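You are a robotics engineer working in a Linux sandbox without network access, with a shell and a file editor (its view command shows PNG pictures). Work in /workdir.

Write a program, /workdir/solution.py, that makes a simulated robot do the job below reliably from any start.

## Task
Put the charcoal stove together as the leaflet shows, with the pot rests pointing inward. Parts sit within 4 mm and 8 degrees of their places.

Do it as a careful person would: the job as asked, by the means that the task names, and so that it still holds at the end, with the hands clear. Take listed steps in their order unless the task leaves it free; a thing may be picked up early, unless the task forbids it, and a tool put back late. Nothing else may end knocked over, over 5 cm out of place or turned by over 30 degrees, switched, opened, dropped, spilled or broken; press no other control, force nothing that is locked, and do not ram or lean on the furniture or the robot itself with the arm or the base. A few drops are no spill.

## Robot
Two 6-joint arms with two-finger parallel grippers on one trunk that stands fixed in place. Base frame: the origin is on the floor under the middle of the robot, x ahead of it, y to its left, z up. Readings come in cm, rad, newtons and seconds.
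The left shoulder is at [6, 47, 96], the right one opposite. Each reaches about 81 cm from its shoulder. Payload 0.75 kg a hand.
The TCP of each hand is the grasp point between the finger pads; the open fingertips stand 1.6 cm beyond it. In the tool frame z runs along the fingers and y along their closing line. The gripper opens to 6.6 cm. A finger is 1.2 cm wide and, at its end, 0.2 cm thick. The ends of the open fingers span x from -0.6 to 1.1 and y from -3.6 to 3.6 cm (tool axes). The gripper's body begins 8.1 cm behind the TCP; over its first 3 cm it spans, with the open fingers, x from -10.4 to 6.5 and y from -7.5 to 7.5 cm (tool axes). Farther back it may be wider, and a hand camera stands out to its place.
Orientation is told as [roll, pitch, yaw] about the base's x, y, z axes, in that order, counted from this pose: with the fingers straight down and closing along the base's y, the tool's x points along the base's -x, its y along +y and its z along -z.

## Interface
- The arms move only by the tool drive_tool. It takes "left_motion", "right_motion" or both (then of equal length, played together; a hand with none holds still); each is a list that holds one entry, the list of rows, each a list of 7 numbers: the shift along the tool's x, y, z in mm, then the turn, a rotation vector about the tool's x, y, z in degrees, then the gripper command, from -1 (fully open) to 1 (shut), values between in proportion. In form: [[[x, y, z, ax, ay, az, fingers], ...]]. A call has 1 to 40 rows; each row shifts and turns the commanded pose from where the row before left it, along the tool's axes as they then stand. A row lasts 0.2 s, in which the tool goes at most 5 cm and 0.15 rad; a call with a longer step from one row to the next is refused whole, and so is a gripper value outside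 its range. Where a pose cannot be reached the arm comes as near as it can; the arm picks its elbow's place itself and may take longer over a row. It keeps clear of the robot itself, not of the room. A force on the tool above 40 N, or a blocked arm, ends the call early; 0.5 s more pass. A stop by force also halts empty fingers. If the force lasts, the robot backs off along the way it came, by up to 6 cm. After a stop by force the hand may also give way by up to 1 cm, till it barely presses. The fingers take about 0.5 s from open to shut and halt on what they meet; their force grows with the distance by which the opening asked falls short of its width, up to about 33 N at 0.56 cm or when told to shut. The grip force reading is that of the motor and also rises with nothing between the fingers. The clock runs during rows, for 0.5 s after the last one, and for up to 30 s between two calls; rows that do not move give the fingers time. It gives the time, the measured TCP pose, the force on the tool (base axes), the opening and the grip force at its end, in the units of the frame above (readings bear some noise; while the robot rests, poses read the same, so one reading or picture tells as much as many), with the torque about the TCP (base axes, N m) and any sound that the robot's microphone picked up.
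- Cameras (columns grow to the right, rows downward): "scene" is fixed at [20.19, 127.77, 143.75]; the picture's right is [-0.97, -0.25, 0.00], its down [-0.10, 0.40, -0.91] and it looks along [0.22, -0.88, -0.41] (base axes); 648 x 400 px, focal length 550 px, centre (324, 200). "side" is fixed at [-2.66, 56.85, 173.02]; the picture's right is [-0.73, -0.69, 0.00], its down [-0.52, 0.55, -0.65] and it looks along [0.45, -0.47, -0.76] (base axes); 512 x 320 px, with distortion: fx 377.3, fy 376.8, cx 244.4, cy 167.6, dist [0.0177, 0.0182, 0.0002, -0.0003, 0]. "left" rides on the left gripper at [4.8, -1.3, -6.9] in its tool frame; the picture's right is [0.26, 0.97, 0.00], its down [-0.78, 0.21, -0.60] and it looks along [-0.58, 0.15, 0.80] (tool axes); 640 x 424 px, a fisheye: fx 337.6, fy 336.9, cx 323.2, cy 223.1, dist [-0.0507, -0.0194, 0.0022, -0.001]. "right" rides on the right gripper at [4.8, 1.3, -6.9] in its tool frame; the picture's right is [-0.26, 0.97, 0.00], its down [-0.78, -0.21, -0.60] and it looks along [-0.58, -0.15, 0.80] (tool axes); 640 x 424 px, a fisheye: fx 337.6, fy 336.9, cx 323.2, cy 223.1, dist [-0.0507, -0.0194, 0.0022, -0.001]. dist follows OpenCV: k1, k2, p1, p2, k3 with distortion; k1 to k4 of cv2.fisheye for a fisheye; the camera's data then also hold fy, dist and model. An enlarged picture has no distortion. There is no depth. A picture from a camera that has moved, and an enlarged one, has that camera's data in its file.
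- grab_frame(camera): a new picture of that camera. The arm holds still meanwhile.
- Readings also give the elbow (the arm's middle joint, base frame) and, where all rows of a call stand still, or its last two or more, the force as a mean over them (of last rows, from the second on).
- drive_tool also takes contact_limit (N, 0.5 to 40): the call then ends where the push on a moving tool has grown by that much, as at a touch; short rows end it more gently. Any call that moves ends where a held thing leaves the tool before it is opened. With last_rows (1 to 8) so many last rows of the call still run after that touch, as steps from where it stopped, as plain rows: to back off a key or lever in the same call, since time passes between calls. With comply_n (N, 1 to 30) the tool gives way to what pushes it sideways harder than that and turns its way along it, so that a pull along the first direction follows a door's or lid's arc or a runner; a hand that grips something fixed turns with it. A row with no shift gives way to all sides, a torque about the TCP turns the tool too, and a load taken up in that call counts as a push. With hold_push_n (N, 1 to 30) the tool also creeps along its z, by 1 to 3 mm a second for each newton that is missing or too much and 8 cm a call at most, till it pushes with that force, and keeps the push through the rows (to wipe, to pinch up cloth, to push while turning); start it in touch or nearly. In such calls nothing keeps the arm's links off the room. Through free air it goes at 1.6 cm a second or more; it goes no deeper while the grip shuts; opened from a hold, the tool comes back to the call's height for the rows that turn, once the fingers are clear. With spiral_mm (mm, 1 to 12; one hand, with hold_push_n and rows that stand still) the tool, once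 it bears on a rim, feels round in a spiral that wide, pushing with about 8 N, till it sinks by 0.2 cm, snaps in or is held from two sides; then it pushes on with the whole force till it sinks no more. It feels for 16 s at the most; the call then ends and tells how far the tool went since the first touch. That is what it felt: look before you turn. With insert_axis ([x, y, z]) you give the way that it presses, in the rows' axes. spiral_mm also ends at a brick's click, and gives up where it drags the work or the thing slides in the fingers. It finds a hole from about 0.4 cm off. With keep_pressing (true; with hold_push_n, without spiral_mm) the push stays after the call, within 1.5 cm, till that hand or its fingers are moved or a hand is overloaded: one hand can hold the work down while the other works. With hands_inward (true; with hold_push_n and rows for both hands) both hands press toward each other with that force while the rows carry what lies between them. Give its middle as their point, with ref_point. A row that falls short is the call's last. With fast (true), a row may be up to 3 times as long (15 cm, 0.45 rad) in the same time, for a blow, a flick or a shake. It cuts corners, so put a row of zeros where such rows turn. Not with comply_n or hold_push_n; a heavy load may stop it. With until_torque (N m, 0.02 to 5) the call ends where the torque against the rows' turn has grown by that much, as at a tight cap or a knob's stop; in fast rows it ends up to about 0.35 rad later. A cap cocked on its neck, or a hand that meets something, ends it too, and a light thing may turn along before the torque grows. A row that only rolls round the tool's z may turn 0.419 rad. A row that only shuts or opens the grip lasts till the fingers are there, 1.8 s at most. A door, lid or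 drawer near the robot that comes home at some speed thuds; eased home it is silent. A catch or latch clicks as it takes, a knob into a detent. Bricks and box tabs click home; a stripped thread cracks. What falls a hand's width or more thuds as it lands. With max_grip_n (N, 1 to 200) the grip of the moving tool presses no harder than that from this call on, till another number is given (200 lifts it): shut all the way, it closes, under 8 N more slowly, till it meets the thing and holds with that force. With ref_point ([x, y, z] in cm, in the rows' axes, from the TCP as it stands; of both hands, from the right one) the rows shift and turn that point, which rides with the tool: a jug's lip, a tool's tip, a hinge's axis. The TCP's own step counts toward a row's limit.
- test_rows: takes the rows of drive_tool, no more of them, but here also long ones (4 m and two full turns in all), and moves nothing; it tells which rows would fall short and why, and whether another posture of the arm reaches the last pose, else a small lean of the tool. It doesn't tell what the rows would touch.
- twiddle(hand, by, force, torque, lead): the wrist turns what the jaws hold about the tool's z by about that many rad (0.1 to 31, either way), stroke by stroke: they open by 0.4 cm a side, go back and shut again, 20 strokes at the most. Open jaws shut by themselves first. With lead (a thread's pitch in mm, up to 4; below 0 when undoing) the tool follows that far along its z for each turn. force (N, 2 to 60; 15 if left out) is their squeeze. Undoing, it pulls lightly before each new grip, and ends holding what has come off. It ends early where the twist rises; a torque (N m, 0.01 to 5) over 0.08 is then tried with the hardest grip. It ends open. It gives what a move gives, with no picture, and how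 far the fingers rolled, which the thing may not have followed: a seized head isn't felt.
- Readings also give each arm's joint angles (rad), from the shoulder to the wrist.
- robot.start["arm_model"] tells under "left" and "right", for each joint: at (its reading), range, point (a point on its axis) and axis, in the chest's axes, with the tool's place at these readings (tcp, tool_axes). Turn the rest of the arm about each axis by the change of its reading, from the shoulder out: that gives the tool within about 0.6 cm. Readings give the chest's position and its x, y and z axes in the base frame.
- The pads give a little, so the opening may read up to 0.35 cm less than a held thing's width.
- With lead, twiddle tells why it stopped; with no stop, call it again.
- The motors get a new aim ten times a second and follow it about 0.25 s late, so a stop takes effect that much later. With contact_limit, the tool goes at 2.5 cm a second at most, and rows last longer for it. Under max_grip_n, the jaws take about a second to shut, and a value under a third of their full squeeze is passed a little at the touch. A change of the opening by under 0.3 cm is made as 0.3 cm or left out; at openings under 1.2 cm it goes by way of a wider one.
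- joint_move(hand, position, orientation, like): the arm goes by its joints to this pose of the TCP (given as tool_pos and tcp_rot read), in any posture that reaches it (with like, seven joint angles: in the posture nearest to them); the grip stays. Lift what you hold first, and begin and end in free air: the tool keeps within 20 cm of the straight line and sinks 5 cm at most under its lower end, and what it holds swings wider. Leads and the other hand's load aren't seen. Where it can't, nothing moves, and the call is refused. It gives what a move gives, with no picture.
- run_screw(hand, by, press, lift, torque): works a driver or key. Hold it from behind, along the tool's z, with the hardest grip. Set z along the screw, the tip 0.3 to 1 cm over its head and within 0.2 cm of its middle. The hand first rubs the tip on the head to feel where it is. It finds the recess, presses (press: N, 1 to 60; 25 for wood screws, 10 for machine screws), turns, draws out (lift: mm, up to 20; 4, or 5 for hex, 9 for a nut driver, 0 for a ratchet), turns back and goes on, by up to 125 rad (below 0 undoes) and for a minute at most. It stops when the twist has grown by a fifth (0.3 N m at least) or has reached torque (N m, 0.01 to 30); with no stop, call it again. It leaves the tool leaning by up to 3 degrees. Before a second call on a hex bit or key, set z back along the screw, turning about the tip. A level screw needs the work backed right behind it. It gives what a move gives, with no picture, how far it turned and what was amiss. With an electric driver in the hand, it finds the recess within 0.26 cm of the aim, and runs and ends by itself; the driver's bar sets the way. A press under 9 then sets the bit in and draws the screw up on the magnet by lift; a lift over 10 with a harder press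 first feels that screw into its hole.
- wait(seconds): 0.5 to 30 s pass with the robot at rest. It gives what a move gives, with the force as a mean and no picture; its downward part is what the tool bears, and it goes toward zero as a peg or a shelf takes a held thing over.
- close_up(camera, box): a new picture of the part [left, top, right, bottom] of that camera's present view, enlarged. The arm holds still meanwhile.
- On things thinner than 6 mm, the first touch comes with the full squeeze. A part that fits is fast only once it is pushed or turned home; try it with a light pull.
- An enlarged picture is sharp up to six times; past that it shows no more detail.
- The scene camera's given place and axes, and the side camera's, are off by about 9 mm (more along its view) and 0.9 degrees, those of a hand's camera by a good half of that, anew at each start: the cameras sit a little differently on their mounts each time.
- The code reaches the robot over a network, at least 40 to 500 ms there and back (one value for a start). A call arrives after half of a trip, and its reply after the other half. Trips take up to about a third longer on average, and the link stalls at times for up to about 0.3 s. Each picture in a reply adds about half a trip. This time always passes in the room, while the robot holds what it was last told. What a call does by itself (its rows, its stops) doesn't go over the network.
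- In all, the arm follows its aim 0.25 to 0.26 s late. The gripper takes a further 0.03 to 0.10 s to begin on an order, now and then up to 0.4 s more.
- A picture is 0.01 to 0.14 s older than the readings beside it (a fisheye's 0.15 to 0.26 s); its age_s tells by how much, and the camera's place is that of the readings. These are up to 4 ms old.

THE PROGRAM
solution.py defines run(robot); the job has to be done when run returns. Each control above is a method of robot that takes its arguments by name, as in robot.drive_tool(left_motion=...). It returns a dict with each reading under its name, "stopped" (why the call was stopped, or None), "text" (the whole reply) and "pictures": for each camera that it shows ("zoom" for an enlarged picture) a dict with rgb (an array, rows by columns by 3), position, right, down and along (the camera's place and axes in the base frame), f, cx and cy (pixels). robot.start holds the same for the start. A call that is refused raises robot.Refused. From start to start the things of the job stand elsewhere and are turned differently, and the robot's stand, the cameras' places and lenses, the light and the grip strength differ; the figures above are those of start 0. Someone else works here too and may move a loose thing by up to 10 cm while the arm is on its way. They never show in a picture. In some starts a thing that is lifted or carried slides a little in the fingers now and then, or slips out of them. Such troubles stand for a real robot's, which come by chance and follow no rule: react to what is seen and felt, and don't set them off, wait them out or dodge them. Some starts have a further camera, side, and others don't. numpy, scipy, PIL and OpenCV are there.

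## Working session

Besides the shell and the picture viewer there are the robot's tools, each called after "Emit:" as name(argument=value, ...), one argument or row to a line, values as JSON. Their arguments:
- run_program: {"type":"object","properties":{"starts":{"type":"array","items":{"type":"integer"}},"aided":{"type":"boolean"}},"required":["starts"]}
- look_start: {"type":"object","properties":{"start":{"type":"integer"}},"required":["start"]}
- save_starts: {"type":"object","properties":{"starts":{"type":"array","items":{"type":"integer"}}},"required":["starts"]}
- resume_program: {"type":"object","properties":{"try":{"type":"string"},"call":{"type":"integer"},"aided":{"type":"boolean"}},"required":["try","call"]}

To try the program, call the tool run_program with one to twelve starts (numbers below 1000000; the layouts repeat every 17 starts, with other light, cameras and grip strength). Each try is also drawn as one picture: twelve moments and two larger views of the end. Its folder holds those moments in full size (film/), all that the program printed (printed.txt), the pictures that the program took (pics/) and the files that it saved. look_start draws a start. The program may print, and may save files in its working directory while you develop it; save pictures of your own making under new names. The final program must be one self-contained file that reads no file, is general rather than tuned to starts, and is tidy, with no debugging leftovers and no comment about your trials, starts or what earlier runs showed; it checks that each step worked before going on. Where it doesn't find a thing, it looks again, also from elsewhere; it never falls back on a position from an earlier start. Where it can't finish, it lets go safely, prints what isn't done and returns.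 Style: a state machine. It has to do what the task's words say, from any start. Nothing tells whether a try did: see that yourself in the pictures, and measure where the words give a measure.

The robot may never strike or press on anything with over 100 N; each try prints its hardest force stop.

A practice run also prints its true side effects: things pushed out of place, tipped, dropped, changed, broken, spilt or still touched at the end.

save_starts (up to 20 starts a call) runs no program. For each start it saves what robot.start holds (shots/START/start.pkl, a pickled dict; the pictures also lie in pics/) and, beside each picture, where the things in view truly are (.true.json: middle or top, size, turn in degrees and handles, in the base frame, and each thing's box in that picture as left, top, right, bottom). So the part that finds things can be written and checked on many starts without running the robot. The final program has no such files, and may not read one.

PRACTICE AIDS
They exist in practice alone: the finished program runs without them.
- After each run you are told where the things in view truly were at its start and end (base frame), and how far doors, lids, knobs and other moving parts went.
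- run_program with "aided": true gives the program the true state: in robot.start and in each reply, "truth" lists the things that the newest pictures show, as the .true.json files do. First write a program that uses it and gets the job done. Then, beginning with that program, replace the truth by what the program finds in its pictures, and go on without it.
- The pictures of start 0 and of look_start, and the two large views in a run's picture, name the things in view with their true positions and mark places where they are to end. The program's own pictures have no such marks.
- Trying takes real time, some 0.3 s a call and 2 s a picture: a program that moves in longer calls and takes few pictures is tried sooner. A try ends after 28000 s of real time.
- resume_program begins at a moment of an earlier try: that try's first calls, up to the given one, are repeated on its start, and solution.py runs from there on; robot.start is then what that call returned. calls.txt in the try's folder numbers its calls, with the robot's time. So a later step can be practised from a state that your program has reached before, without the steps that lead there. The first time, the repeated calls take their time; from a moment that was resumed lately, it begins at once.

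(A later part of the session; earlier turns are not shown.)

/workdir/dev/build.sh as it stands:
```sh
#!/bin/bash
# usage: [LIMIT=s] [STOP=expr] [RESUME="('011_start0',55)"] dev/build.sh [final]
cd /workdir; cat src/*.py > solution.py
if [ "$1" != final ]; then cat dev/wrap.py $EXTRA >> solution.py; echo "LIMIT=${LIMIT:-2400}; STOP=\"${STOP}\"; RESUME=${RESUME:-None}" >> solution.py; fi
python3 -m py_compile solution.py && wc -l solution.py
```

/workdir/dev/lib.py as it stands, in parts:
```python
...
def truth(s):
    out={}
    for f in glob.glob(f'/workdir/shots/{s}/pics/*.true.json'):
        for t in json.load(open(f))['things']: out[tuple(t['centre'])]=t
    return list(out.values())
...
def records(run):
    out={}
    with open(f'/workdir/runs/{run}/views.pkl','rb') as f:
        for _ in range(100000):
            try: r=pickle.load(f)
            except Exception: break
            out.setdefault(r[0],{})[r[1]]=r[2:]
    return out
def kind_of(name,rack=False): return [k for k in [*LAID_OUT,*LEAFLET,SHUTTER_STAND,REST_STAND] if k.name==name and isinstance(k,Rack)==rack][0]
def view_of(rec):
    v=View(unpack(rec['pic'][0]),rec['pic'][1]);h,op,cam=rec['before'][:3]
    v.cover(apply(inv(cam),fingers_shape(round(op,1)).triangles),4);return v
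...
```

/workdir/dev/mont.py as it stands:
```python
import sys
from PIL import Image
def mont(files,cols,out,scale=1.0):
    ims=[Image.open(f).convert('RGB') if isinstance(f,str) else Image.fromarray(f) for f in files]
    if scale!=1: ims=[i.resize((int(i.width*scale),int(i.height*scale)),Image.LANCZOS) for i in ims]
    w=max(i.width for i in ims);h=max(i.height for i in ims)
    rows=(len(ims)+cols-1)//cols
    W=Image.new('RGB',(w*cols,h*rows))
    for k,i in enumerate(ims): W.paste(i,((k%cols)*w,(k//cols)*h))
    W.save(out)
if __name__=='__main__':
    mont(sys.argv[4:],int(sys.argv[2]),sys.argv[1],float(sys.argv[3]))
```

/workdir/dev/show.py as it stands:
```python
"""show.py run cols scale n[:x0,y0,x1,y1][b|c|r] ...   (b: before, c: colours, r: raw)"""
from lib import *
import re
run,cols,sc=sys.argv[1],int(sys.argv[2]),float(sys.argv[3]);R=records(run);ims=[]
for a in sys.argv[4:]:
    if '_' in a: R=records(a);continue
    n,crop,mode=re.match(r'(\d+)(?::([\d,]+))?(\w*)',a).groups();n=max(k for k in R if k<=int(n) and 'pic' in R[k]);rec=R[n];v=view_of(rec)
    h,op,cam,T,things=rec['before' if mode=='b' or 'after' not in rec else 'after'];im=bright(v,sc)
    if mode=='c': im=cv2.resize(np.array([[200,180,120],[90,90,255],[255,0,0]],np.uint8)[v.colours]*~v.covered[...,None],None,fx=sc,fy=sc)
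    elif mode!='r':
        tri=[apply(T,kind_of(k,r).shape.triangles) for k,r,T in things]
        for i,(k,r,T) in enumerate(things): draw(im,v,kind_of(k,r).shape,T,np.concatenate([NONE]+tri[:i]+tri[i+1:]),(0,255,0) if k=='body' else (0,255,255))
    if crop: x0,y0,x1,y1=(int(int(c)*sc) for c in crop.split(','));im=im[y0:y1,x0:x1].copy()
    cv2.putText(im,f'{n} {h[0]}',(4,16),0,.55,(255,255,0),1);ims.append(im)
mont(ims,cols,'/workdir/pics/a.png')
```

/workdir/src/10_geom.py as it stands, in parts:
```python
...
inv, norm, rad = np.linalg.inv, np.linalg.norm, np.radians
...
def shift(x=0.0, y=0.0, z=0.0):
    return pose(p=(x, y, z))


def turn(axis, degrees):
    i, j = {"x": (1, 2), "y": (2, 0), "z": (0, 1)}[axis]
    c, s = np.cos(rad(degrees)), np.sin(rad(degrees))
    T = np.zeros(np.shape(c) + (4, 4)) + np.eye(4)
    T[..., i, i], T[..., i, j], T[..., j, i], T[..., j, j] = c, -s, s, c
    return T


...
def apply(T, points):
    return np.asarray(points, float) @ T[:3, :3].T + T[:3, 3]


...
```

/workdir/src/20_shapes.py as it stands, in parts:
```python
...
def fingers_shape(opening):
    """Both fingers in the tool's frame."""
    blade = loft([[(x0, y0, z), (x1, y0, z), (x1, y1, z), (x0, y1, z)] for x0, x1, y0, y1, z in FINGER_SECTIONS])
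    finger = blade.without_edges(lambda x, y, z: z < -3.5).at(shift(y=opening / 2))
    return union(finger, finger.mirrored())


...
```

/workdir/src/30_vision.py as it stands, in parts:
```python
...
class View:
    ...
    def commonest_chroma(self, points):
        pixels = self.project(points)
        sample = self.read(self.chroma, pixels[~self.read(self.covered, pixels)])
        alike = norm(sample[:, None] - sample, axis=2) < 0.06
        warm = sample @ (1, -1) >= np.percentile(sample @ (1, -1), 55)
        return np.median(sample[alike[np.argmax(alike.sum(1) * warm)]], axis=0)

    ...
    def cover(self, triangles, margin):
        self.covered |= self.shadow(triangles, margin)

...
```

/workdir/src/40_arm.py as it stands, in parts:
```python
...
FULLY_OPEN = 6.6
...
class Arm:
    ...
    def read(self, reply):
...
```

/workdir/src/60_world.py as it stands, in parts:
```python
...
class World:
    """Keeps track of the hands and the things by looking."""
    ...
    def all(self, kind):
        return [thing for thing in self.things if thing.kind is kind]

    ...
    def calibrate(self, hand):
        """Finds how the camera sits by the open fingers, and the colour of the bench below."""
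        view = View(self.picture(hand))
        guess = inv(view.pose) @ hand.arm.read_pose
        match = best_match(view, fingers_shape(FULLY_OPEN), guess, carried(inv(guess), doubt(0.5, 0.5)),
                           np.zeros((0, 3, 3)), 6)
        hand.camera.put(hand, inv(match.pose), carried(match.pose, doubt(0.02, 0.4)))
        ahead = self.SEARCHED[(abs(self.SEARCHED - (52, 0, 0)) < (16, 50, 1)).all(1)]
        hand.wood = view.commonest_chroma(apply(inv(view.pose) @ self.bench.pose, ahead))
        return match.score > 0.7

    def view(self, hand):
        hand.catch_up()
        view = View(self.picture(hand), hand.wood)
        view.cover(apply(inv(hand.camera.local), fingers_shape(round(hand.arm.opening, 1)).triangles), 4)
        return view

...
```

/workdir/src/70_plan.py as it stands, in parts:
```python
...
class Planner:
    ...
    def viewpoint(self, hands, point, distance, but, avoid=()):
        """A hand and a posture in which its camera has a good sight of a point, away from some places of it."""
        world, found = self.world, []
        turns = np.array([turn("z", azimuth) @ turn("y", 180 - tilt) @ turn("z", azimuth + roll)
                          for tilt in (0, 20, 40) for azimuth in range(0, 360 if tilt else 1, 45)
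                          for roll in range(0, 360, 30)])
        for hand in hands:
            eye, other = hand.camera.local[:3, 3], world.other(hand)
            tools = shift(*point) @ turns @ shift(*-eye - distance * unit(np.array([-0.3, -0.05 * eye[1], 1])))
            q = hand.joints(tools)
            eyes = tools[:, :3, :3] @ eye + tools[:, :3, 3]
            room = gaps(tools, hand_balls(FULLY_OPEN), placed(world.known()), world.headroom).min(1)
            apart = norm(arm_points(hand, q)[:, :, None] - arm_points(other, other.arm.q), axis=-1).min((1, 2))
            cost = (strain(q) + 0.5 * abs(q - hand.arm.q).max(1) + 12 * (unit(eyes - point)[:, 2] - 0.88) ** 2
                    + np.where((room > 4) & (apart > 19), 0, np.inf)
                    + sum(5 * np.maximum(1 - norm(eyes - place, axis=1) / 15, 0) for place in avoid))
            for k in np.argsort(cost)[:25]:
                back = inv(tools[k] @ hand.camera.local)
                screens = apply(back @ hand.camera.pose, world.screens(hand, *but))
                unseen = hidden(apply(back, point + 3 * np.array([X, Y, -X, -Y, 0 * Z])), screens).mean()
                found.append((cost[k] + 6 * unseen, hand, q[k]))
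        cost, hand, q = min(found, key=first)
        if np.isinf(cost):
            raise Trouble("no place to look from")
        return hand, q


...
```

View /workdir/pics/a.png

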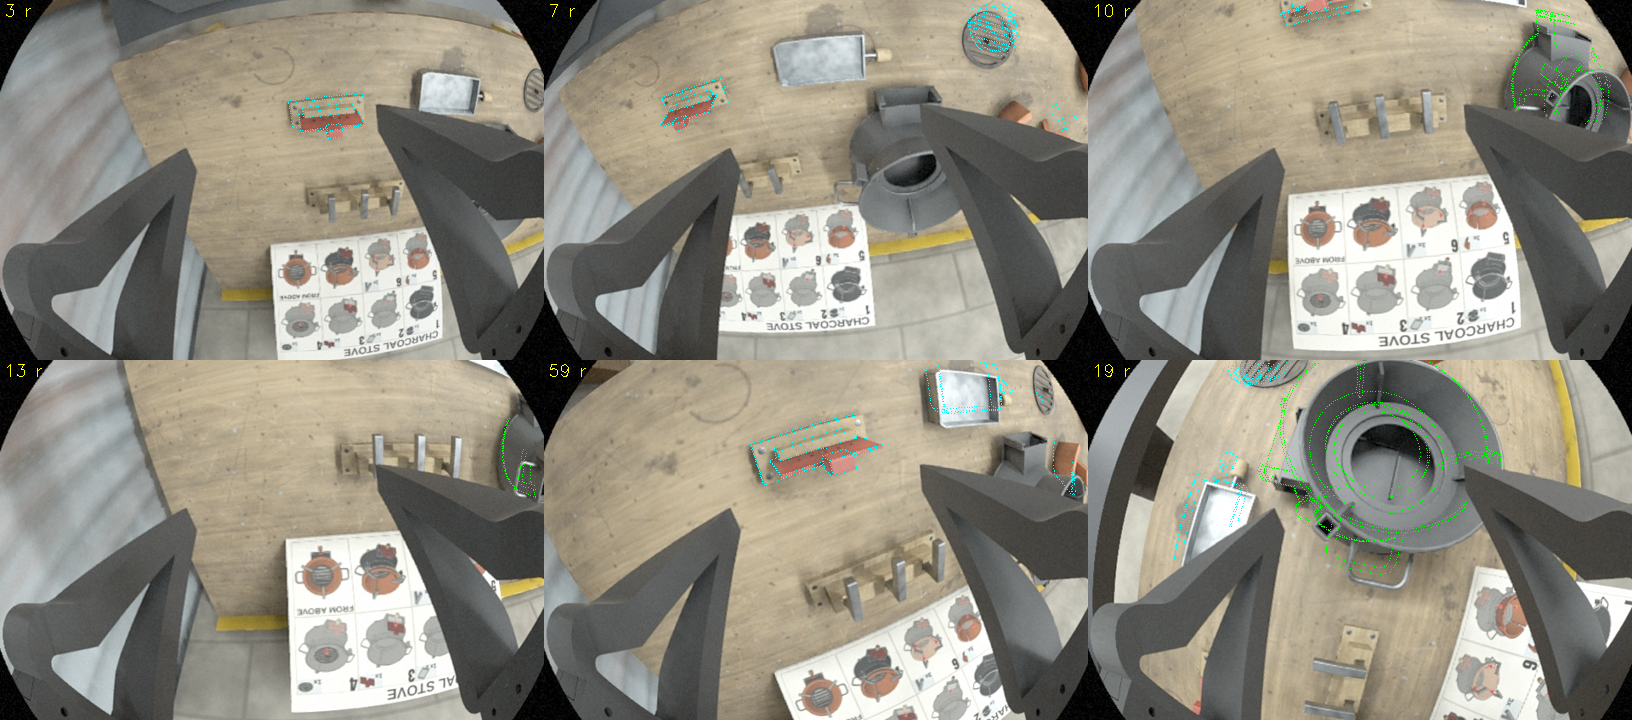

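```bash
cd /workdir; python3 - <<'E'
p='src/60_world.py';s=open(p).read()
s=s.replace('''        ahead = self.SEARCHED[(abs(self.SEARCHED - (52, 0, 0)) < (16, 50, 1)).all(1)]
''','''        view.cover(apply(match.pose, fingers_shape(FULLY_OPEN).triangles), 4)
        ahead = self.SEARCHED[(abs(self.SEARCHED - (48, 0, 0)) < (14, 55, 1)).all(1)]
''')
open(p,'w').write(s)
p='src/70_plan.py';s=open(p).read()
s=s.replace('[-0.3, -0.05 * eye[1], 1]','[-0.36, -0.07 * hand.arm.sign, 1]')
open(p,'w').write(s)
E
cd dev; cat > v3.py <<'E'
from lib import *
R=records('011_start1')
for n in (3,5):
    v=view_of(R[n]);h,op,cam,T,_=R[n]['before'];S=World.SEARCHED;a=S[(abs(S-(48,0,0))<(14,55,1)).all(1)]
    print(h,R[n]['pic'][1],v.commonest_chroma(apply(inv(T@cam)@shift(z=75),a)))
E
timeout 60 python3 v3.py; cd ..; LIMIT=1500 dev/build.sh
```

```text
right [-0.01 -0.04] [ 0.11 -0.25]
left [ 0.09 -0.21] [ 0.09 -0.21]
1892 solution.py
```

Emit:
run_program(
  starts=[1,4],
  aided=true,
)

```text
start 1: the program ran to its end; ended at 133 s after 78 calls; force stops 0; side effects: none; picture: runs/012_start1/film.png
truly, at the start (base frame, cm): ash pan middle [34.6, -10.7, 75.2], turned 177.0 degrees; air shutter middle [37.0, -35.0, 78.9], turned -90.0 degrees; cast grate middle [32.5, 16.6, 75.2], turned -100.0 degrees; clay lining middle [51.5, 22.4, 77.8], turned -96.0 degrees; clay lining middle [55.3, 42.3, 77.8], turned -18.0 degrees; clay lining middle [36.7, 50.2, 77.8], turned -50.0 degrees; pot rest middle [53.4, -24.0, 78.5], turned 0.0 degrees; pot rest middle [53.4, -30.0, 78.5], turned 0.0 degrees; pot rest middle [53.4, -36.0, 78.5], turned 0.0 degrees; stove body middle [53.5, 0.0, 81.3], turned -90.0 degrees
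truly, at the end (base frame, cm): ash pan middle [46.9, 0.0, 77.8], turned -89.0 degrees; air shutter middle [37.0, -35.0, 78.9], turned -90.0 degrees; cast grate middle [32.5, 16.6, 75.2], turned -100.0 degrees; clay lining middle [51.5, 22.4, 77.8], turned -96.0 degrees; clay lining middle [55.3, 42.3, 77.8], turned -18.0 degrees; clay lining middle [36.7, 50.2, 77.8], turned -50.0 degrees; pot rest middle [53.4, -24.0, 78.5], turned 0.0 degrees; pot rest middle [53.4, -30.0, 78.5], turned 0.0 degrees; pot rest middle [53.4, -36.0, 78.5], turned 0.0 degrees
Not fitted: ash pan, shutter, grate, lining, lining, lining, pot rest, pot rest, pot rest

start 4: the program ran to its end; ended at 254 s after 154 calls; force stops 0; side effects: st shutter is still touched; picture: runs/012_start4/film.png
truly, at the start (base frame, cm): ash pan middle [38.6, -22.0, 75.2], turned -105.0 degrees; air shutter middle [37.0, -35.0, 78.9], turned -90.0 degrees; cast grate middle [35.0, 22.4, 75.2], turned 177.0 degrees; clay lining middle [60.6, 22.7, 77.8], turned -67.0 degrees; clay lining middle [55.0, 39.2, 77.8], turned 134.0 degrees; clay lining middle [35.0, 39.8, 77.8], turned -20.0 degrees; pot rest middle [53.4, -24.0, 78.5], turned 0.0 degrees; pot rest middle [53.4, -30.0, 78.5], turned 0.0 degrees; pot rest middle [53.4, -36.0, 78.5], turned 0.0 degrees; stove body middle [53.5, 0.0, 81.3], turned -90.0 degrees
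truly, at the end (base frame, cm): ash pan middle [46.6, 0.2, 77.4], turned -90.0 degrees; air shutter middle [19.2, -45.0, 105.7], turned 88.0 degrees; cast grate middle [35.0, 22.4, 75.2], turned 177.0 degrees; clay lining middle [60.6, 22.7, 77.8], turned -67.0 degrees; clay lining middle [55.0, 39.2, 77.8], turned 134.0 degrees; clay lining middle [35.0, 39.8, 77.8], turned -20.0 degrees; pot rest middle [53.4, -24.0, 78.5], turned 0.0 degrees; pot rest middle [53.4, -30.0, 78.5], turned 0.0 degrees; pot rest middle [53.4, -36.0, 78.5], turned 0.0 degrees
Trouble: the shutter doesn't go in
Not fitted: shutter, grate, lining, lining, lining, pot rest, pot rest, pot rest
```

```bash
cd /workdir; sed -n '/STATE pick/,$p' runs/012_start1/log.txt | sed 's/ q \[.*//; s/  */ /g' | cut -c1-150 | tail -62
```

```text
45 85s off beside 0.14 short -0.15
46 86s fingers [('r', 0.0, 2.11, 33.4)]
47 88s move r [35.3 -4.6 80.3] err [ 0. 0.12 -0.23] F [ 3. 4. -3.] w 2.11
48 88s see r ash pan True [0.6 0.62] [-0.17 0.04 0.10|0.2 0.0 0.2] grip[0.25 -0.06 -0.27|-0.1 -0.0 -0.2]
48 88s STATE put (83 real 18 cpu)
49 97s move r [23.5 -1.4 80.9] err [-0.2 -0.15 0.22] F [-0. -0. -0.] w 2.11
50 97s see r ash pan True [0.65] [-0.06 0.01 0.03|0.1 0.2 -0.1] grip[0.30 -0.04 -0.32|-0.2 0.1 -0.1]
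50 97s see r body True [0.85] [0.07 0.14 0.17|0.0 -0.1 0.2] 
51 99s move r [24.8 -1.3 78.9] err [ 0.2 -0.09 -0.04] F [-1. -3. -1.] w 2.11
52 99s see r ash pan True [0.66] [-0.02 0.01 0.01|0.1 0.1 -0.0] grip[0.32 -0.03 -0.35|-0.3 0.2 -0.1]
52 99s see r body True [0.78] [-0.01 0.01 -0.01|0.1 0.0 0.1] 
53 100s move r [25.1 -1.4 78.8] err [-0.12 -0.07 -0.04] F [-2. -5. 0.] w 2.11
54 100s see r ash pan True [0.67] [-0.01 0.01 0.00|0.1 0.1 -0.0] grip[0.33 -0.02 -0.36|-0.3 0.2 -0.1]
54 100s see r body True [0.82] [-0.01 0.03 0.01|0.0 0.0 0.1] 
54 100s off beside 0.08 short 0.12
55 102s move r [26.5 -1.4 78.9] err [ 0.01 -0.08 -0. ] F [-2. -5. -1.] w 2.11
56 102s see r ash pan True [0.65] [-0.00 0.00 -0.00|0.0 0.0 -0.0] grip[0.33 -0.02 -0.36|-0.3 0.3 -0.1]
56 102s see r body True [0.76] [-0.02 0.01 -0.00|0.0 -0.0 0.0] 
56 102s off beside 0.11 short -0.03
57 104s move r [28.5 -1.4 78.8] err [ 0.08 -0.06 -0.04] F [-2. -5. -0.] w 2.11
58 104s see r ash pan True [0.64 0.63] [-0.00 -0.00 -0.00|-0.0 0.0 -0.0] grip[0.33 -0.02 -0.37|-0.3 0.3 -0.0]
58 104s see r body True [0.82] [-0.01 0.02 0.01|-0.0 -0.0 0.0] 
58 104s off beside 0.16 short -0.10
59 106s move r [30.4 -1.3 78.8] err [ 0.1 -0.02 0.06] F [-2. -4. -0.] w 2.11
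60 106s see r ash pan True [0.61 0.62] [-0.00 -0.00 -0.01|0.0 0.1 -0.0] grip[0.34 -0.01 -0.37|-0.3 0.4 -0.0]
60 106s see r body True [0.82] [0.02 0.01 0.03|-0.0 -0.1 -0.0] 
60 106s off beside 0.09 short -0.08
61 108s move r [32.4 -1.3 78.8] err [ 0.06 -0.04 0.06] F [-3. -5. -1.] w 2.11
62 108s see r ash pan True [0.61 0.67] [-0.01 -0.00 -0.01|-0.0 0.1 -0.0] grip[0.34 -0.01 -0.38|-0.3 0.5 0.0]
62 108s see r body True [0.84] [-0.02 -0.03 0.01|-0.0 -0.0 -0.0] 
62 108s off beside 0.14 short -0.08
63 111s move r [34.2 -1.3 78.8] err [-0.08 -0.03 0.19] F [-2. -5. -1.] w 2.11
64 111s see r ash pan True [0.59 0.66] [-0.01 -0.00 -0.03|0.0 0.3 -0.0] grip[0.35 -0.01 -0.39|-0.3 0.8 0.0]
64 111s see r body True [0.85] [-0.04 -0.01 0.01|0.0 -0.0 -0.0] 
64 111s off beside 0.13 short 0.05
65 113s move r [36.2 -1.2 78.8] err [-0.02 0.05 0.18] F [-3. -6. -1.] w 2.11
66 113s see r ash pan True [0.53 0.62] [-0.35 -0.08 -0.51|-0.6 8.0 -1.2] grip[0.49 0.07 -0.95|0.5 8.8 1.1]
66 113s see r body True [0.79] [-0.00 0.01 0.02|-0.0 -0.0 0.0] 
66 113s off beside 1.69 short 0.44
67 115s move r [36.5 -1.6 77.6] err [-0.07 -0.02 -0.44] F [ 2. 6. -3.] w 2.11
68 115s see r ash pan True [0.53 0.53] [-0.01 -0.01 0.02|0.0 -0.1 -0.1] grip[0.50 0.07 -0.97|0.5 8.7 1.2]
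68 115s see r body True [0.81] [-0.01 0.01 0.04|-0.0 -0.1 0.0] 
68 115s off beside 0.62 short 0.06
69 117s move r [38.6 -1.5 78.1] err [0.04 0.06 0.14] F [-3. -5. -1.] w 2.11
70 117s see r ash pan False [0.39 0.39] [-0.00 0.00 -0.00|0.0 0.0 0.0] grip[0.50 0.07 -0.97|0.5 8.7 1.2]
70 117s see r body True [0.84] [0.01 -0.00 -0.00|0.0 -0.0 0.0] 
70 117s off beside 0.10 short -0.05
71 119s move r [40.4 -1.6 78. ] err [-0.11 -0.03 0.06] F [-4. -5. -0.] w 2.11
72 119s see r ash pan True [0.56 0.58] [-0.00 -0.00 -0.06|0.0 0.4 -0.0] grip[0.50 0.07 -0.97|0.5 9.1 1.2]
72 119s see r body True [0.83] [-0.07 -0.10 -0.00|0.0 0.2 -0.0] 
72 119s off beside 0.24 short 0.02
73 120s fingers [('r', 3.21, 3.19, 0.1)]
74 123s move r [38.7 -1.7 82.3] err [-0.03 -0.26 -0.89] F [ 3. 5. -1.] w 3.19
74 123s STATE check (123 real 21 cpu)
75 126s move r [32.1 -2.6 94. ] err [-0.02 -0.02 0.25] F [4. 4. 0.] w 3.19
76 127s fingers [('r', 6.6, 6.6, 0.1)]
77 127s see r body True [0.69] [0.07 0.03 0.01|-0.1 -0.1 0.0] 
77 127s see r ash pan True [0.67] [0.47 -0.00 0.32|-0.7 -0.5 1.1] 
77 127s CHECK ash pan None [0.46 -0.00 0.32|-0.7 -0.4 1.1]
77 127s STATE choose (126 real 21 cpu)
78 133s move r [ 20.8 -46. 109. ] err [-0.16 0.03 0.04] F [2. 0. 1.] w 6.6
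78 133s END (130 real 22 cpu)
```

```bash
cd /workdir/dev; timeout 100 python3 show.py 012_start1 3 1 48 54 64 66 77 77r; sed -n '/STATE check/,$p' ../runs/012_start4/log.txt | sed 's/ q \[.*//; s/  */ /g' | cut -c1-130 | grep -v "see r body" | head -70
```

```text
72 134s STATE check (131 real 21 cpu)
73 137s move r [32. -1.1 94.4] err [0. 0.02 0.31] F [2. 4. 1.] w 3.24
74 139s fingers [('r', 6.6, 6.6, 0.0)]
75 139s see r ash pan True [0.73] [0.15 0.14 0.10|-0.1 3.1 -0.6] 
75 139s CHECK ash pan 0 [0.15 0.14 0.10|-0.2 3.1 -0.6]
75 139s STATE choose (134 real 21 cpu)
75 139s STATE pick (134 real 21 cpu) shutter right seat 0 cost 0.7 at [ 36.9 -35.1 78.9] tilt 20 [0. 0. 7.8]
76 141s fingers [('r', 3.3, 3.3, 0.1)]
77 150s move r [ 39. -34.9 88.1] err [-0.03 0.37 0.26] F [ 3. 1. -1.] w 3.3
78 150s see r shutter True [0.85] [0.08 0.02 0.00|-0.3 -0.9 -0.0] 
79 153s move r [ 37.9 -35.2 84.9] err [ 0.05 -0.02 -0.06] F [ 1. -1. 1.] w 3.3
80 153s see r shutter True [0.8] [0.03 -0.01 0.03|-0.0 -0.4 -0.0] 
80 153s off beside 0.09 short -0.06
81 156s move r [ 37.1 -35.2 82.8] err [ 0.02 -0.01 0.03] F [1. 1. 1.] w 3.3
82 156s see r shutter True [0.79] [-0.01 -0.02 0.03|-0.0 -0.2 0.1] 
82 156s off beside 0.03 short 0.01
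83 158s fingers [('r', 0.0, 2.13, 29.6)]
84 160s move r [ 36.9 -35.3 86.6] err [-0.21 -0.01 -0.09] F [ 0. 0. -3.] w 2.13
85 160s see r shutter True [0.83] [0.02 0.01 0.02|0.1 0.5 -0.2] grip[0.03 -0.00 -0.07|0.3 -0.3 0.1]
85 160s STATE put (150 real 22 cpu)
86 169s move r [40.1 0.8 91.2] err [0.03 0.11 0.22] F [-0. 0. 0.] w 2.13
87 169s see r shutter True [0.76] [0.01 0.00 0.01|-0.1 -0.6 -0.0] grip[0.00 -0.01 -0.06|0.3 0.3 0.1]
88 172s move r [41.8 0.5 88.9] err [ 0.26 -0.24 -0.05] F [-0. 2. 1.] w 2.13
89 172s see r shutter True [0.78] [0.01 -0.00 0.02|-0.1 -0.2 0.0] grip[-0.00 -0.01 -0.08|0.2 0.4 0.1]
90 174s move r [41.8 0.8 88.7] err [0.28 0.06 0.26] F [-3. -4. 0.] w 2.13
91 174s see r shutter True [0.8] [0.00 0.00 0.01|-0.0 -0.1 0.0] grip[-0.01 -0.01 -0.08|0.2 0.5 0.1]
91 174s off beside 0.33 short 0.27
92 176s move r [41.5 0.6 88.3] err [-0.04 -0.16 -0.09] F [1. 0. 0.] w 2.13
93 176s see r shutter True [0.8] [0.01 -0.00 0.00|-0.0 -0.2 0.0] grip[-0.01 -0.01 -0.09|0.1 0.7 0.1]
93 176s off beside 0.23 short -0.10
94 179s move r [41.5 0.6 88.2] err [-0.02 -0.16 -0.2 ] F [ 0. -0. -0.] w 2.13
95 179s see r shutter True [0.79] [0.00 -0.00 -0.00|-0.0 -0.1 0.0] grip[-0.01 -0.01 -0.08|0.1 0.8 0.1]
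95 179s off beside 0.21 short -0.17
96 181s move r [41.6 0.8 88.3] err [ 0.03 0. -0.08] F [ 1. 0. -2.] w 2.13
97 181s see r shutter True [0.81] [-0.01 0.00 -0.00|0.0 0.1 -0.0] grip[-0.01 -0.01 -0.08|0.1 0.7 0.1]
97 181s off beside 0.03 short -0.07
98 183s move r [41.6 0.9 88. ] err [0.07 0.12 0.95] F [-4. -5. 10.] w 2.13
99 183s see r shutter True [0.8] [0.04 0.01 0.01|0.1 -0.6 0.0] grip[-0.01 -0.01 -0.09|0.2 1.3 0.0]
99 183s off beside 0.19 short 0.95
100 186s move r [41.6 1. 88.1] err [0.12 0.18 1.02] F [-1. -2. 9.] w 2.13
101 186s see r shutter True [0.8] [0.02 0.00 0.00|0.1 -0.4 -0.0] grip[-0.01 -0.01 -0.09|0.3 1.7 0.0]
101 186s off beside 0.26 short 0.99
102 188s move r [41.6 1. 87.9] err [0.04 0.18 0.81] F [ 0. 2. 11.] w 2.13
103 188s see r shutter True [0.81] [0.04 0.01 0.00|0.1 -0.7 0.0] grip[-0.02 -0.01 -0.09|0.4 2.4 -0.0]
103 188s off beside 0.33 short 0.87
104 191s move r [41.1 0.8 88.5] err [-0.13 -0.01 -0.47] F [ 4. 7. -2.] w 2.13
105 191s see r shutter True [0.81] [0.02 0.00 0.00|0.0 -0.4 0.0] grip[-0.02 -0.01 -0.10|0.4 2.8 -0.1]
106 193s move r [41.3 0.8 88.4] err [-0.09 -0.03 0.05] F [ 2. 6. -2.] w 2.13
107 193s see r shutter True [0.8] [0.00 0.00 0.00|0.0 -0.1 0.0] grip[-0.02 -0.01 -0.10|0.4 2.9 -0.1]
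107 193s off beside 0.19 short 0.08
108 195s move r [41.5 1. 88.6] err [0.08 0.15 0.23] F [-1. -2. 0.] w 2.13
109 195s see r shutter True [0.79] [-0.00 -0.00 0.00|-0.0 0.1 0.0] grip[-0.02 -0.01 -0.10|0.4 2.8 -0.1]
109 195s off beside 0.26 short 0.20
110 197s move r [41.5 1.1 88.6] err [0.03 0.25 0.27] F [-3. -6. 0.] w 2.13
111 197s see r shutter True [0.76] [0.01 0.00 -0.00|0.0 -0.3 0.0] grip[-0.03 -0.01 -0.10|0.4 3.0 -0.1]
111 197s off beside 0.34 short 0.26
112 199s move r [41.5 0.7 88.1] err [ 0.02 -0.19 -0.27] F [ 2. 4. -2.] w 2.13
113 199s see r shutter True [0.81] [-0.00 -0.00 0.00|-0.0 0.2 0.0] grip[-0.02 -0.01 -0.10|0.4 2.9 -0.1]
113 199s off beside 0.23 short -0.28
114 202s move r [41.5 0.8 88.3] err [ 0.06 -0.04 -0.1 ] F [-2. -3. -1.] w 2.13
115 202s see r shutter True [0.81] [0.00 -0.00 0.00|-0.0 -0.1 0.0] grip[-0.02 -0.01 -0.11|0.3 2.9 -0.1]
115 202s off beside 0.10 short -0.11
116 204s move r [41.5 0.8 88.4] err [-0.01 0.01 -0. ] F [-3. -4. -1.] w 2.13
117 204s see r shutter True [0.8] [0.00 -0.00 0.00|-0.0 0.0 -0.0] grip[-0.02 -0.01 -0.11|0.3 2.9 -0.1]
117 204s off beside 0.04 short 0.01
118 206s move r [41.7 1.1 88.1] err [0.17 0.21 1. ] F [-2. 0. 11.] w 2.13
119 206s see r shutter True [0.79] [0.06 0.01 0.01|0.2 -1.1 0.0] grip[-0.02 -0.01 -0.12|0.5 4.0 -0.2]
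119 206s off beside 0.33 short 0.99
120 209s move r [41.6 1.2 88. ] err [0.13 0.3 0.9 ] F [-1. -0. 10.] w 2.13
121 209s see r shutter True [0.79] [0.03 0.00 0.00|0.1 -0.8 -0.0] grip[-0.03 -0.01 -0.11|0.6 4.8 -0.2]
```

View /workdir/pics/a.png

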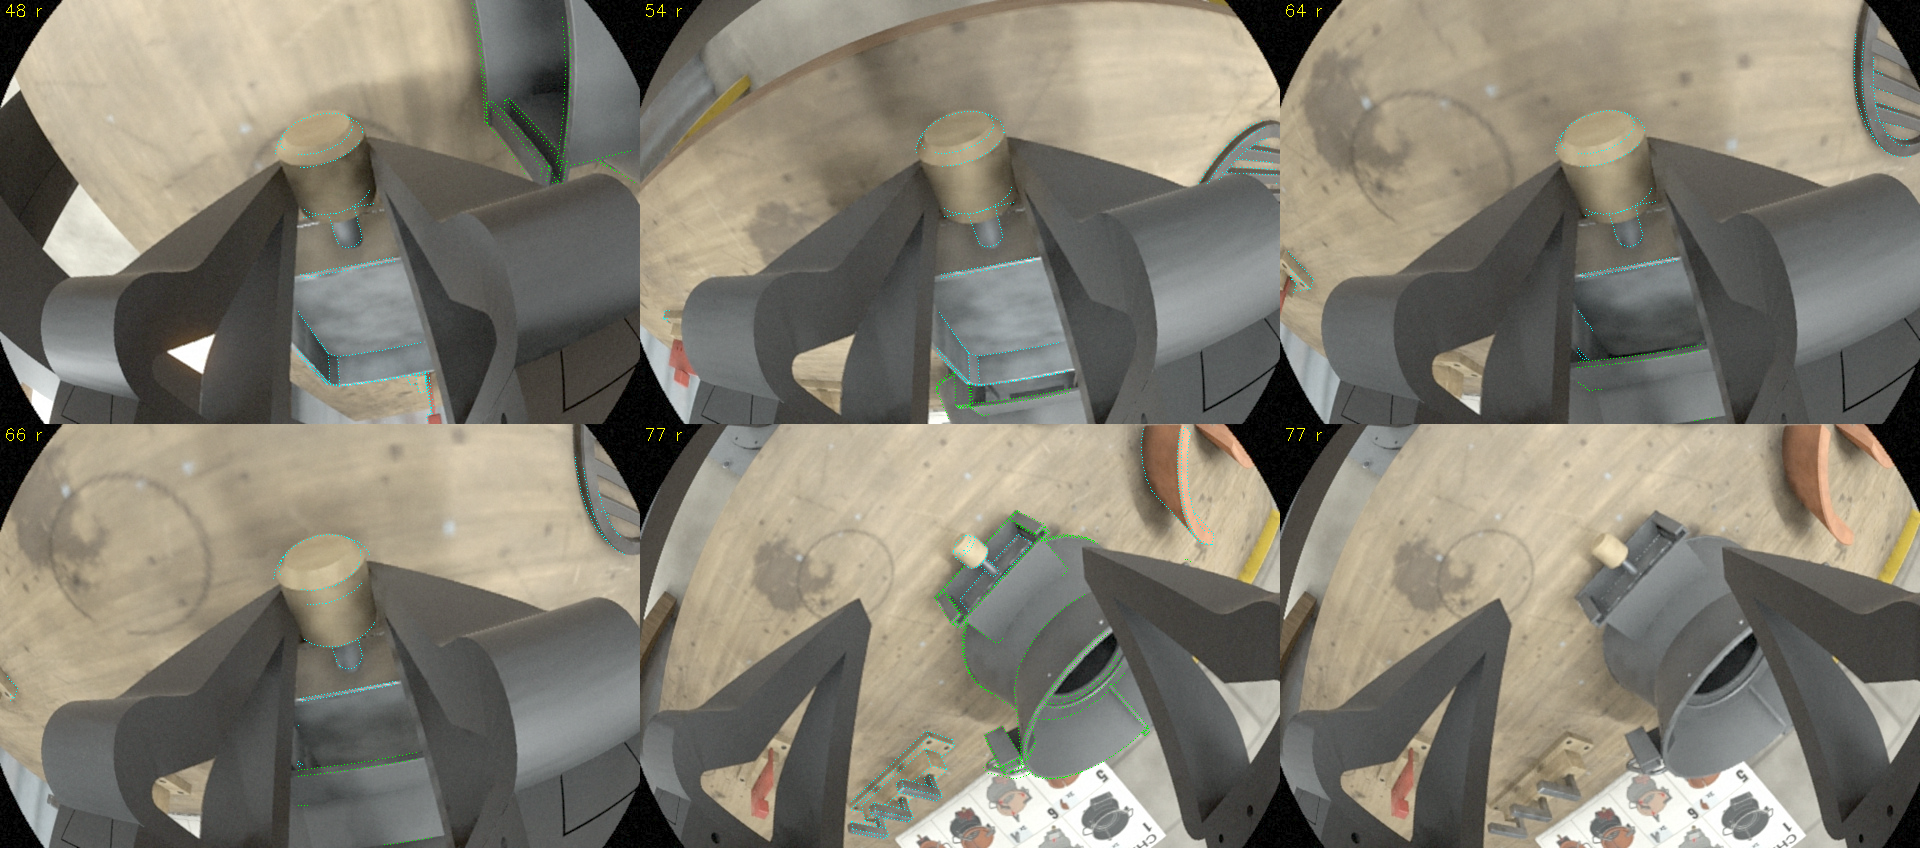

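```bash
cd /workdir/dev; timeout 100 python3 show.py 012_start4 2 1.5 87 97 97r 99r; sed -n '/^87 /,/^99 /p' ../runs/012_start4/log.txt | grep "see r body"
```

```text
87 169s    see r body True [0.73] [0.06 -0.06 -0.01|-0.0 -0.2 -0.1] 
89 172s    see r body True [0.71] [-0.01 -0.00 0.08|0.0 -0.1 -0.0] 
91 174s    see r body True [0.72] [0.05 -0.01 -0.00|-0.1 -0.0 -0.0] 
93 176s    see r body True [0.74] [0.00 0.01 0.01|-0.0 -0.0 -0.0] 
95 179s    see r body True [0.73] [-0.01 -0.00 -0.04|-0.0 0.0 -0.0] 
97 181s    see r body True [0.75] [0.00 0.01 -0.01|-0.0 0.0 -0.0] 
```

View /workdir/pics/a.png

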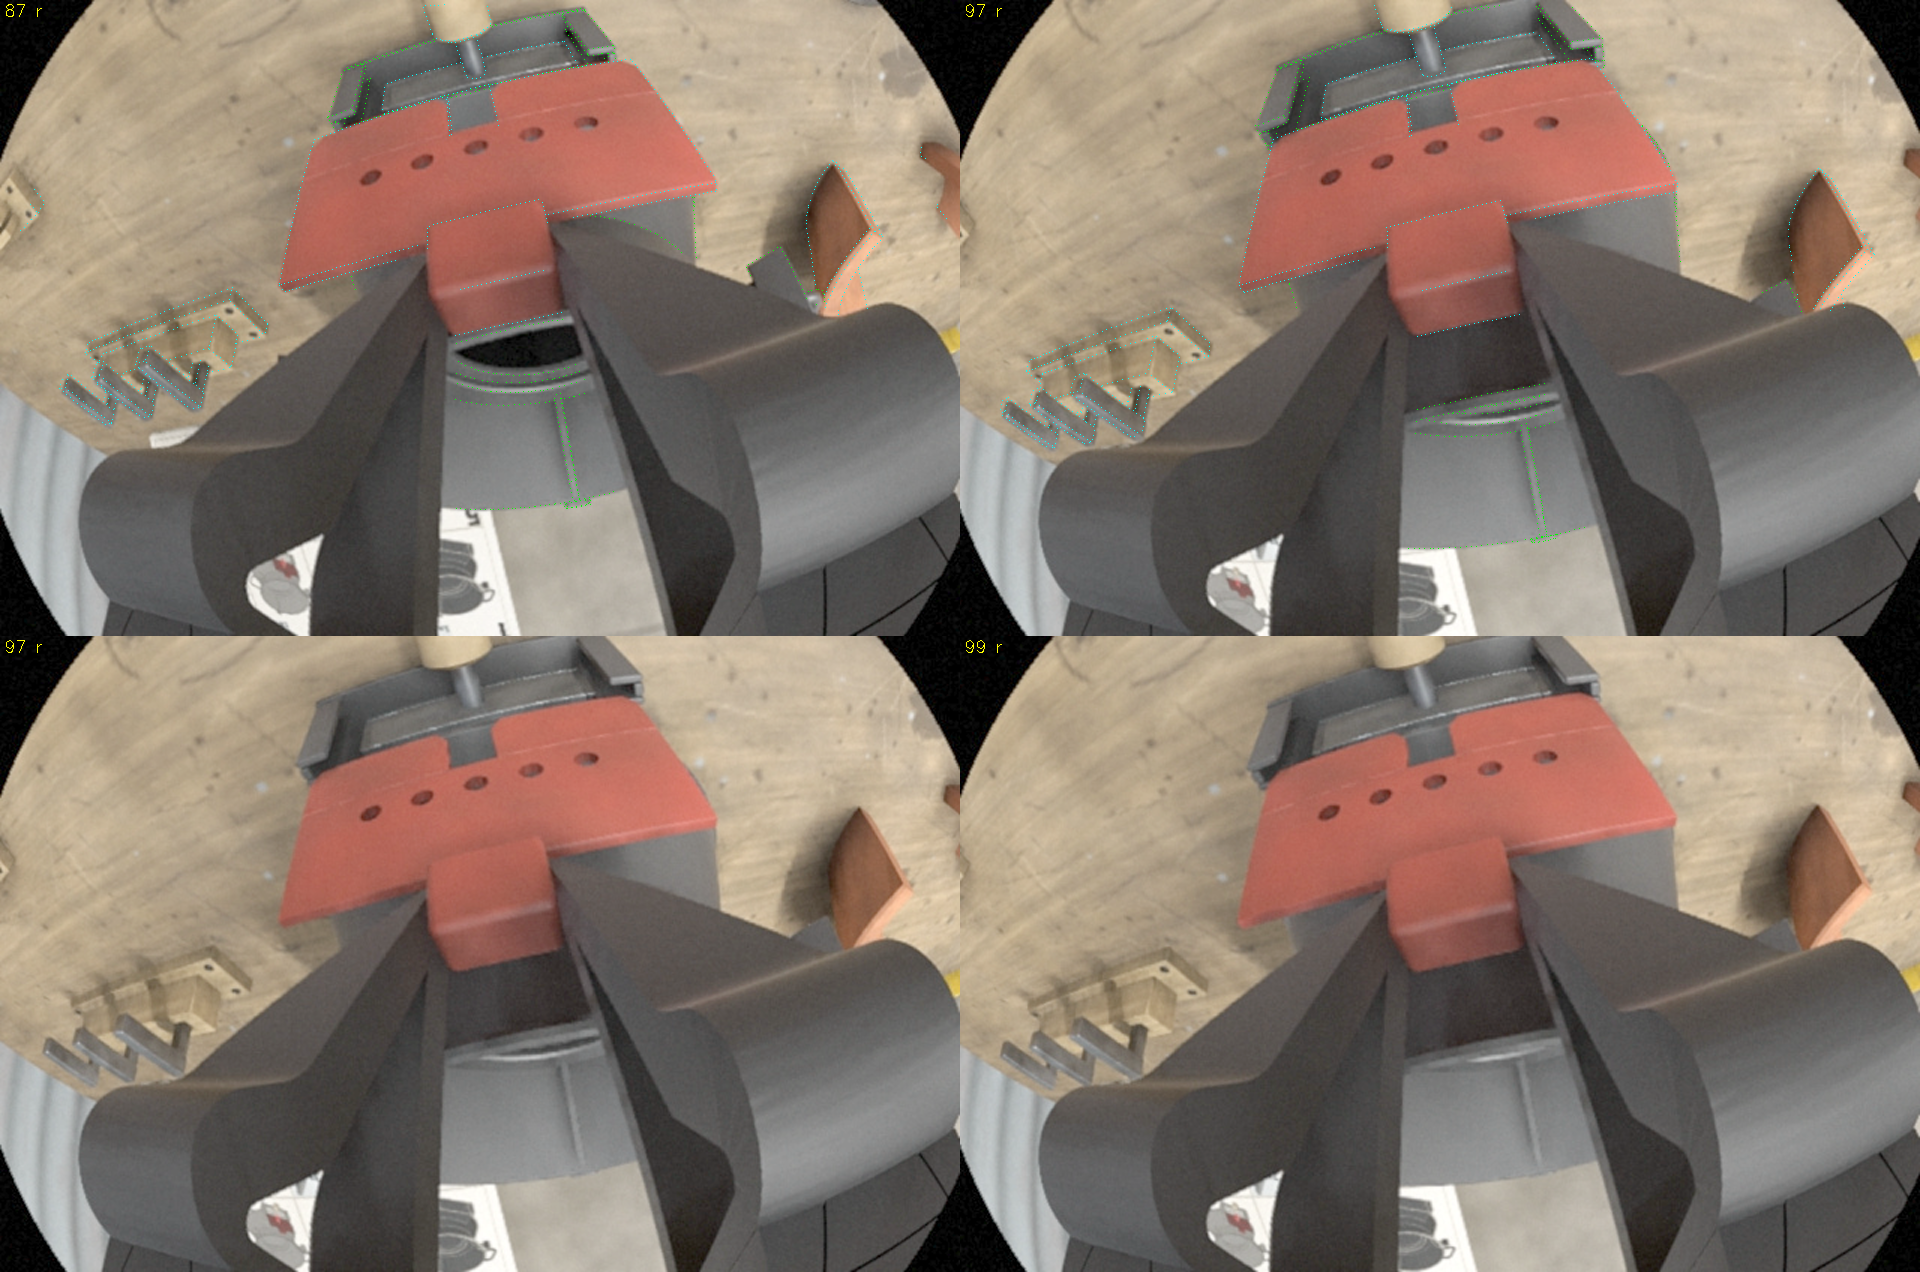

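```bash
cd /workdir/dev; cat > cmp.py <<'E'
"""cmp.py run kind n0 n1 [step]: estimate vs truth, relative to the body"""
from lib import *
NAMES={'shutter':'air shutter','ash pan':'ash pan','grate':'cast grate','lining':'clay lining','pot rest':'pot rest','body':'stove body'}
R=records(sys.argv[1]);kn=sys.argv[2];K=kind_of(kn);b=None;c=0
for n in sorted(R):
    tr=R[n]['pic'][2];b=([t for t in tr if t['name']=='stove body'] or [b])[0]
    if not int(sys.argv[3])<=n<=int(sys.argv[4]) or 'after' not in R[n]: continue
    c+=1
    if c%int((sys.argv[5:] or [1])[0]): continue
    h,op,cam,T,things=R[n]['after'];B=T@cam@[t for k,r,t in things if k=='body'][0];P=T@cam@min([t for k,r,t in things if k==kn],key=lambda t:norm(apply(t,K.middle)))
    m=apply(P,K.middle);c_=[t for t in tr if t['name']==NAMES[kn]]
    if not c_: continue
    t=min(c_,key=lambda t:norm(t['centre']-m));L=inv(B)@P;TB=shift(*b['centre'])@turn('z',b['yaw']+90)@shift(.5,0,-7.3)
    print(n,'est',apply(L,K.middle),'o',L[:3,3],Rotation.from_matrix(L[:3,:3]).as_euler('zyx',True).round(1),'true',apply(inv(TB),t['centre']),t['yaw']-b['yaw'],t['tilt'],'body',b['centre'],b['yaw'],b['tilt'])
E
timeout 100 python3 cmp.py 012_start4 shutter 91 150
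```

```text
91 est [-12.27   0.09  10.46] o [-12.25   0.13   6.76] [179.8  -0.3   0.6] true [-12.1   0.1  10.4] 180.0 1 body [53.5, 0.0, 81.3] -90.0 0
93 est [-12.61  -0.18  10.09] o [-12.63  -0.2    6.39] [179.7   0.4  -0.3] true [-12.5  -0.2  10. ] 180.0 1 body [53.5, 0.0, 81.3] -90.0 0
95 est [-12.58  -0.18  10.02] o [-12.6   -0.2    6.32] [179.8   0.4  -0.3] true [-12.4  -0.2  10. ] 180.0 1 body [53.5, 0.0, 81.3] -90.0 0
97 est [-12.51  -0.01  10.12] o [-12.51  -0.     6.42] [-180.    -0.     0.1] true [-12.4   0.   10. ] 180.0 1 body [53.5, 0.0, 81.3] -90.0 0
99 est [-12.46   0.14   9.84] o [-12.45   0.16   6.14] [180.   -0.1   0.3] true [-12.4   0.1   9.8] 180.0 1 body [53.5, 0.0, 81.3] -90.0 0
101 est [-12.41   0.2    9.88] o [-12.39   0.21   6.18] [-179.9   -0.2    0.2] true [-12.3   0.2   9.8] 180.0 1 body [53.5, 0.0, 81.3] -90.0 0
103 est [-12.28   0.2    9.76] o [-12.33   0.22   6.06] [-179.7    0.8    0.3] true [-12.2   0.2   9.5] 180.0 0 body [53.3, 0.0, 81.4] -90.0 1
105 est [-12.83  -0.08  10.3 ] o [-12.87  -0.12   6.6 ] [-179.8    0.6   -0.6] true [-12.8  -0.1  10.2] 180.0 1 body [53.5, 0.0, 81.3] -90.0 0
107 est [-12.7   -0.03  10.27] o [-12.72  -0.04   6.57] [-179.9    0.2   -0.2] true [-12.6   0.   10.2] 180.0 1 body [53.5, 0.0, 81.3] -90.0 0
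109 est [-12.45   0.19  10.39] o [-12.41   0.22   6.69] [179.9  -0.6   0.5] true [-12.3   0.2  10.3] 180.0 2 body [53.5, 0.0, 81.3] -90.0 0
111 est [-12.52   0.3   10.45] o [-12.53   0.34   6.75] [-179.9    0.2    0.7] true [-12.4   0.3  10.4] 180.0 1 body [53.5, 0.0, 81.3] -90.0 0
113 est [-12.5   -0.2    9.91] o [-12.48  -0.22   6.21] [179.8  -0.3  -0.3] true [-12.4  -0.2   9.8] 180.0 1 body [53.5, 0.0, 81.3] -90.0 0
115 est [-12.49  -0.06  10.08] o [-12.47  -0.06   6.38] [179.8  -0.3  -0. ] true [-12.3  -0.1  10. ] 180.0 1 body [53.5, 0.0, 81.3] -90.0 0
117 est [-12.55   0.01  10.2 ] o [-12.54   0.02   6.5 ] [179.7  -0.1   0.2] true [-12.4   0.   10.1] 180.0 1 body [53.5, 0.0, 81.3] -90.0 0
119 est [-12.35   0.25   9.88] o [-12.37   0.28   6.18] [-179.8    0.2    0.5] true [-12.2   0.2   9.8] 180.0 0 body [53.5, 0.0, 81.3] -90.0 0
121 est [-12.34   0.31   9.83] o [-12.35   0.33   6.13] [-179.4    0.2    0.3] true [-12.1   0.3   9.7] 181.0 1 body [53.4, 0.0, 81.3] -90.0 0
123 est [-12.39   0.33   9.88] o [-12.36   0.35   6.18] [-179.3   -0.5    0.3] true [-12.2   0.3   9.8] 181.0 2 body [53.5, 0.0, 81.3] -90.0 0
125 est [-12.6    0.08  10.7 ] o [-12.58   0.07   7.  ] [-179.6   -0.3   -0.1] true [-12.4   0.1  10.6] 180.0 2 body [53.5, 0.0, 81.3] -90.0 0
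127 est [-12.54   0.    10.26] o [-12.55   0.02   6.56] [179.8   0.1   0.4] true [-12.4   0.   10.2] 180.0 1 body [53.5, 0.0, 81.3] -90.0 0
129 est [-12.36   0.13   9.86] o [-12.35   0.15   6.16] [-179.8   -0.2    0.3] true [-12.2   0.1   9.8] 180.0 2 body [53.5, 0.0, 81.3] -90.0 0
131 est [-12.38   0.15   9.86] o [-12.37   0.16   6.16] [-179.8   -0.2    0.2] true [-12.2   0.2   9.8] 180.0 2 body [53.5, 0.0, 81.3] -90.0 0
133 est [-12.34   0.18   9.85] o [-12.36   0.19   6.15] [-179.7    0.2    0.2] true [-12.2   0.2   9.8] 180.0 2 body [53.5, 0.0, 81.3] -90.0 0
135 est [-12.39  -0.12  10.85] o [-12.34  -0.12   7.15] [179.8  -0.6  -0. ] true [-12.2  -0.1  10.8] 180.0 2 body [53.5, 0.0, 81.3] -90.0 0
137 est [-12.7   -0.03  10.16] o [-12.71  -0.04   6.46] [-179.7    0.2   -0.2] true [-12.6   0.   10. ] 180.0 1 body [53.5, 0.0, 81.3] -90.0 0
139 est [-12.47  -0.02  10.1 ] o [-12.49  -0.03   6.4 ] [-179.7    0.2   -0.3] true [-12.3   0.   10. ] 180.0 1 body [53.5, 0.0, 81.3] -90.0 0
141 est [-12.48   0.11  10.33] o [-12.44   0.12   6.63] [180.   -0.6   0.1] true [-12.3   0.1  10.3] 180.0 2 body [53.5, 0.0, 81.3] -90.0 0
143 est [-12.52  -0.11  10.09] o [-12.54  -0.11   6.39] [179.5   0.2   0. ] true [-12.4  -0.1  10. ] 179.0 1 body [53.5, 0.0, 81.3] -90.0 0
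145 est [-12.59   0.12  10.16] o [-12.59   0.12   6.46] [-179.8   -0.     0.1] true [-12.4   0.1  10.1] 180.0 1 body [53.5, 0.0, 81.3] -90.0 0
147 est [-12.56  -0.05  10.24] o [-12.57  -0.03   6.54] [-179.8    0.1    0.2] true [-12.4   0.   10.2] 180.0 1 body [53.5, 0.0, 81.3] -90.0 0
149 est [-12.38   0.1    9.87] o [-12.37   0.12   6.17] [-179.8   -0.3    0.3] true [-12.2   0.1   9.8] 180.0 2 body [53.5, 0.0, 81.3] -90.0 0
```

```bash
cd /workdir/dev; python3 -c "
from lib import *
for t in {t['name']:t for t in truth(0)}.values(): print({k:v for k,v in t.items() if k!='box'})
print({k:v for k,v in records('012_start4')[97]['pic'][0].items() if k!='rgb'})
"; timeout 100 python3 show.py 012_start4 2 6 99:180,20,330,130 99:320,0,470,110 82:170,60,320,170 82:320,20,470,130
```

```text
{'name': 'ash pan', 'centre': [33.1, -22.0, 75.2], 'size': [7.7, 17.2, 2.4], 'yaw': -1.0, 'tilt': 0, 'foot_top_z': [74.0, 76.4]}
{'name': 'air shutter', 'centre': [42.0, -35.0, 78.9], 'size': [9.4, 1.4, 7.4], 'yaw': -90.0, 'tilt': 0, 'foot_top_z': [75.2, 82.6]}
{'name': 'cast grate', 'centre': [37.4, 14.5, 75.2], 'size': [11.6, 11.6, 2.4], 'yaw': 84.0, 'tilt': 0, 'foot_top_z': [74.0, 76.4]}
{'name': 'clay lining', 'centre': [42.0, 40.3, 77.8], 'size': [6.9, 17.1, 7.6], 'yaw': 31.0, 'tilt': 0, 'foot_top_z': [74.0, 81.6]}
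{'name': 'pot rest', 'centre': [58.4, -36.0, 78.5], 'size': [6.1, 1.2, 6.4], 'yaw': 0.0, 'tilt': 3, 'foot_top_z': [75.1, 81.8]}
{'name': 'stove body', 'centre': [58.5, 0.0, 81.3], 'size': [28.0, 25.2, 14.6], 'yaw': -90.0, 'tilt': 0, 'foot_top_z': [74.0, 88.6]}
{'position': array([34.11,  1.68, 92.6 ]), 'right': array([0.15, 0.99, 0.06]), 'down': array([ 0.47, -0.12,  0.88]), 'along': array([ 0.87, -0.11, -0.48]), 'f': 337.6, 'cx': 323.2, 'cy': 223.1, 'fy': 336.9, 'dist': array([-0.05, -0.02,  0.  , -0.  ]), 'model': 'fisheye', 'age_s': 0.192}
```

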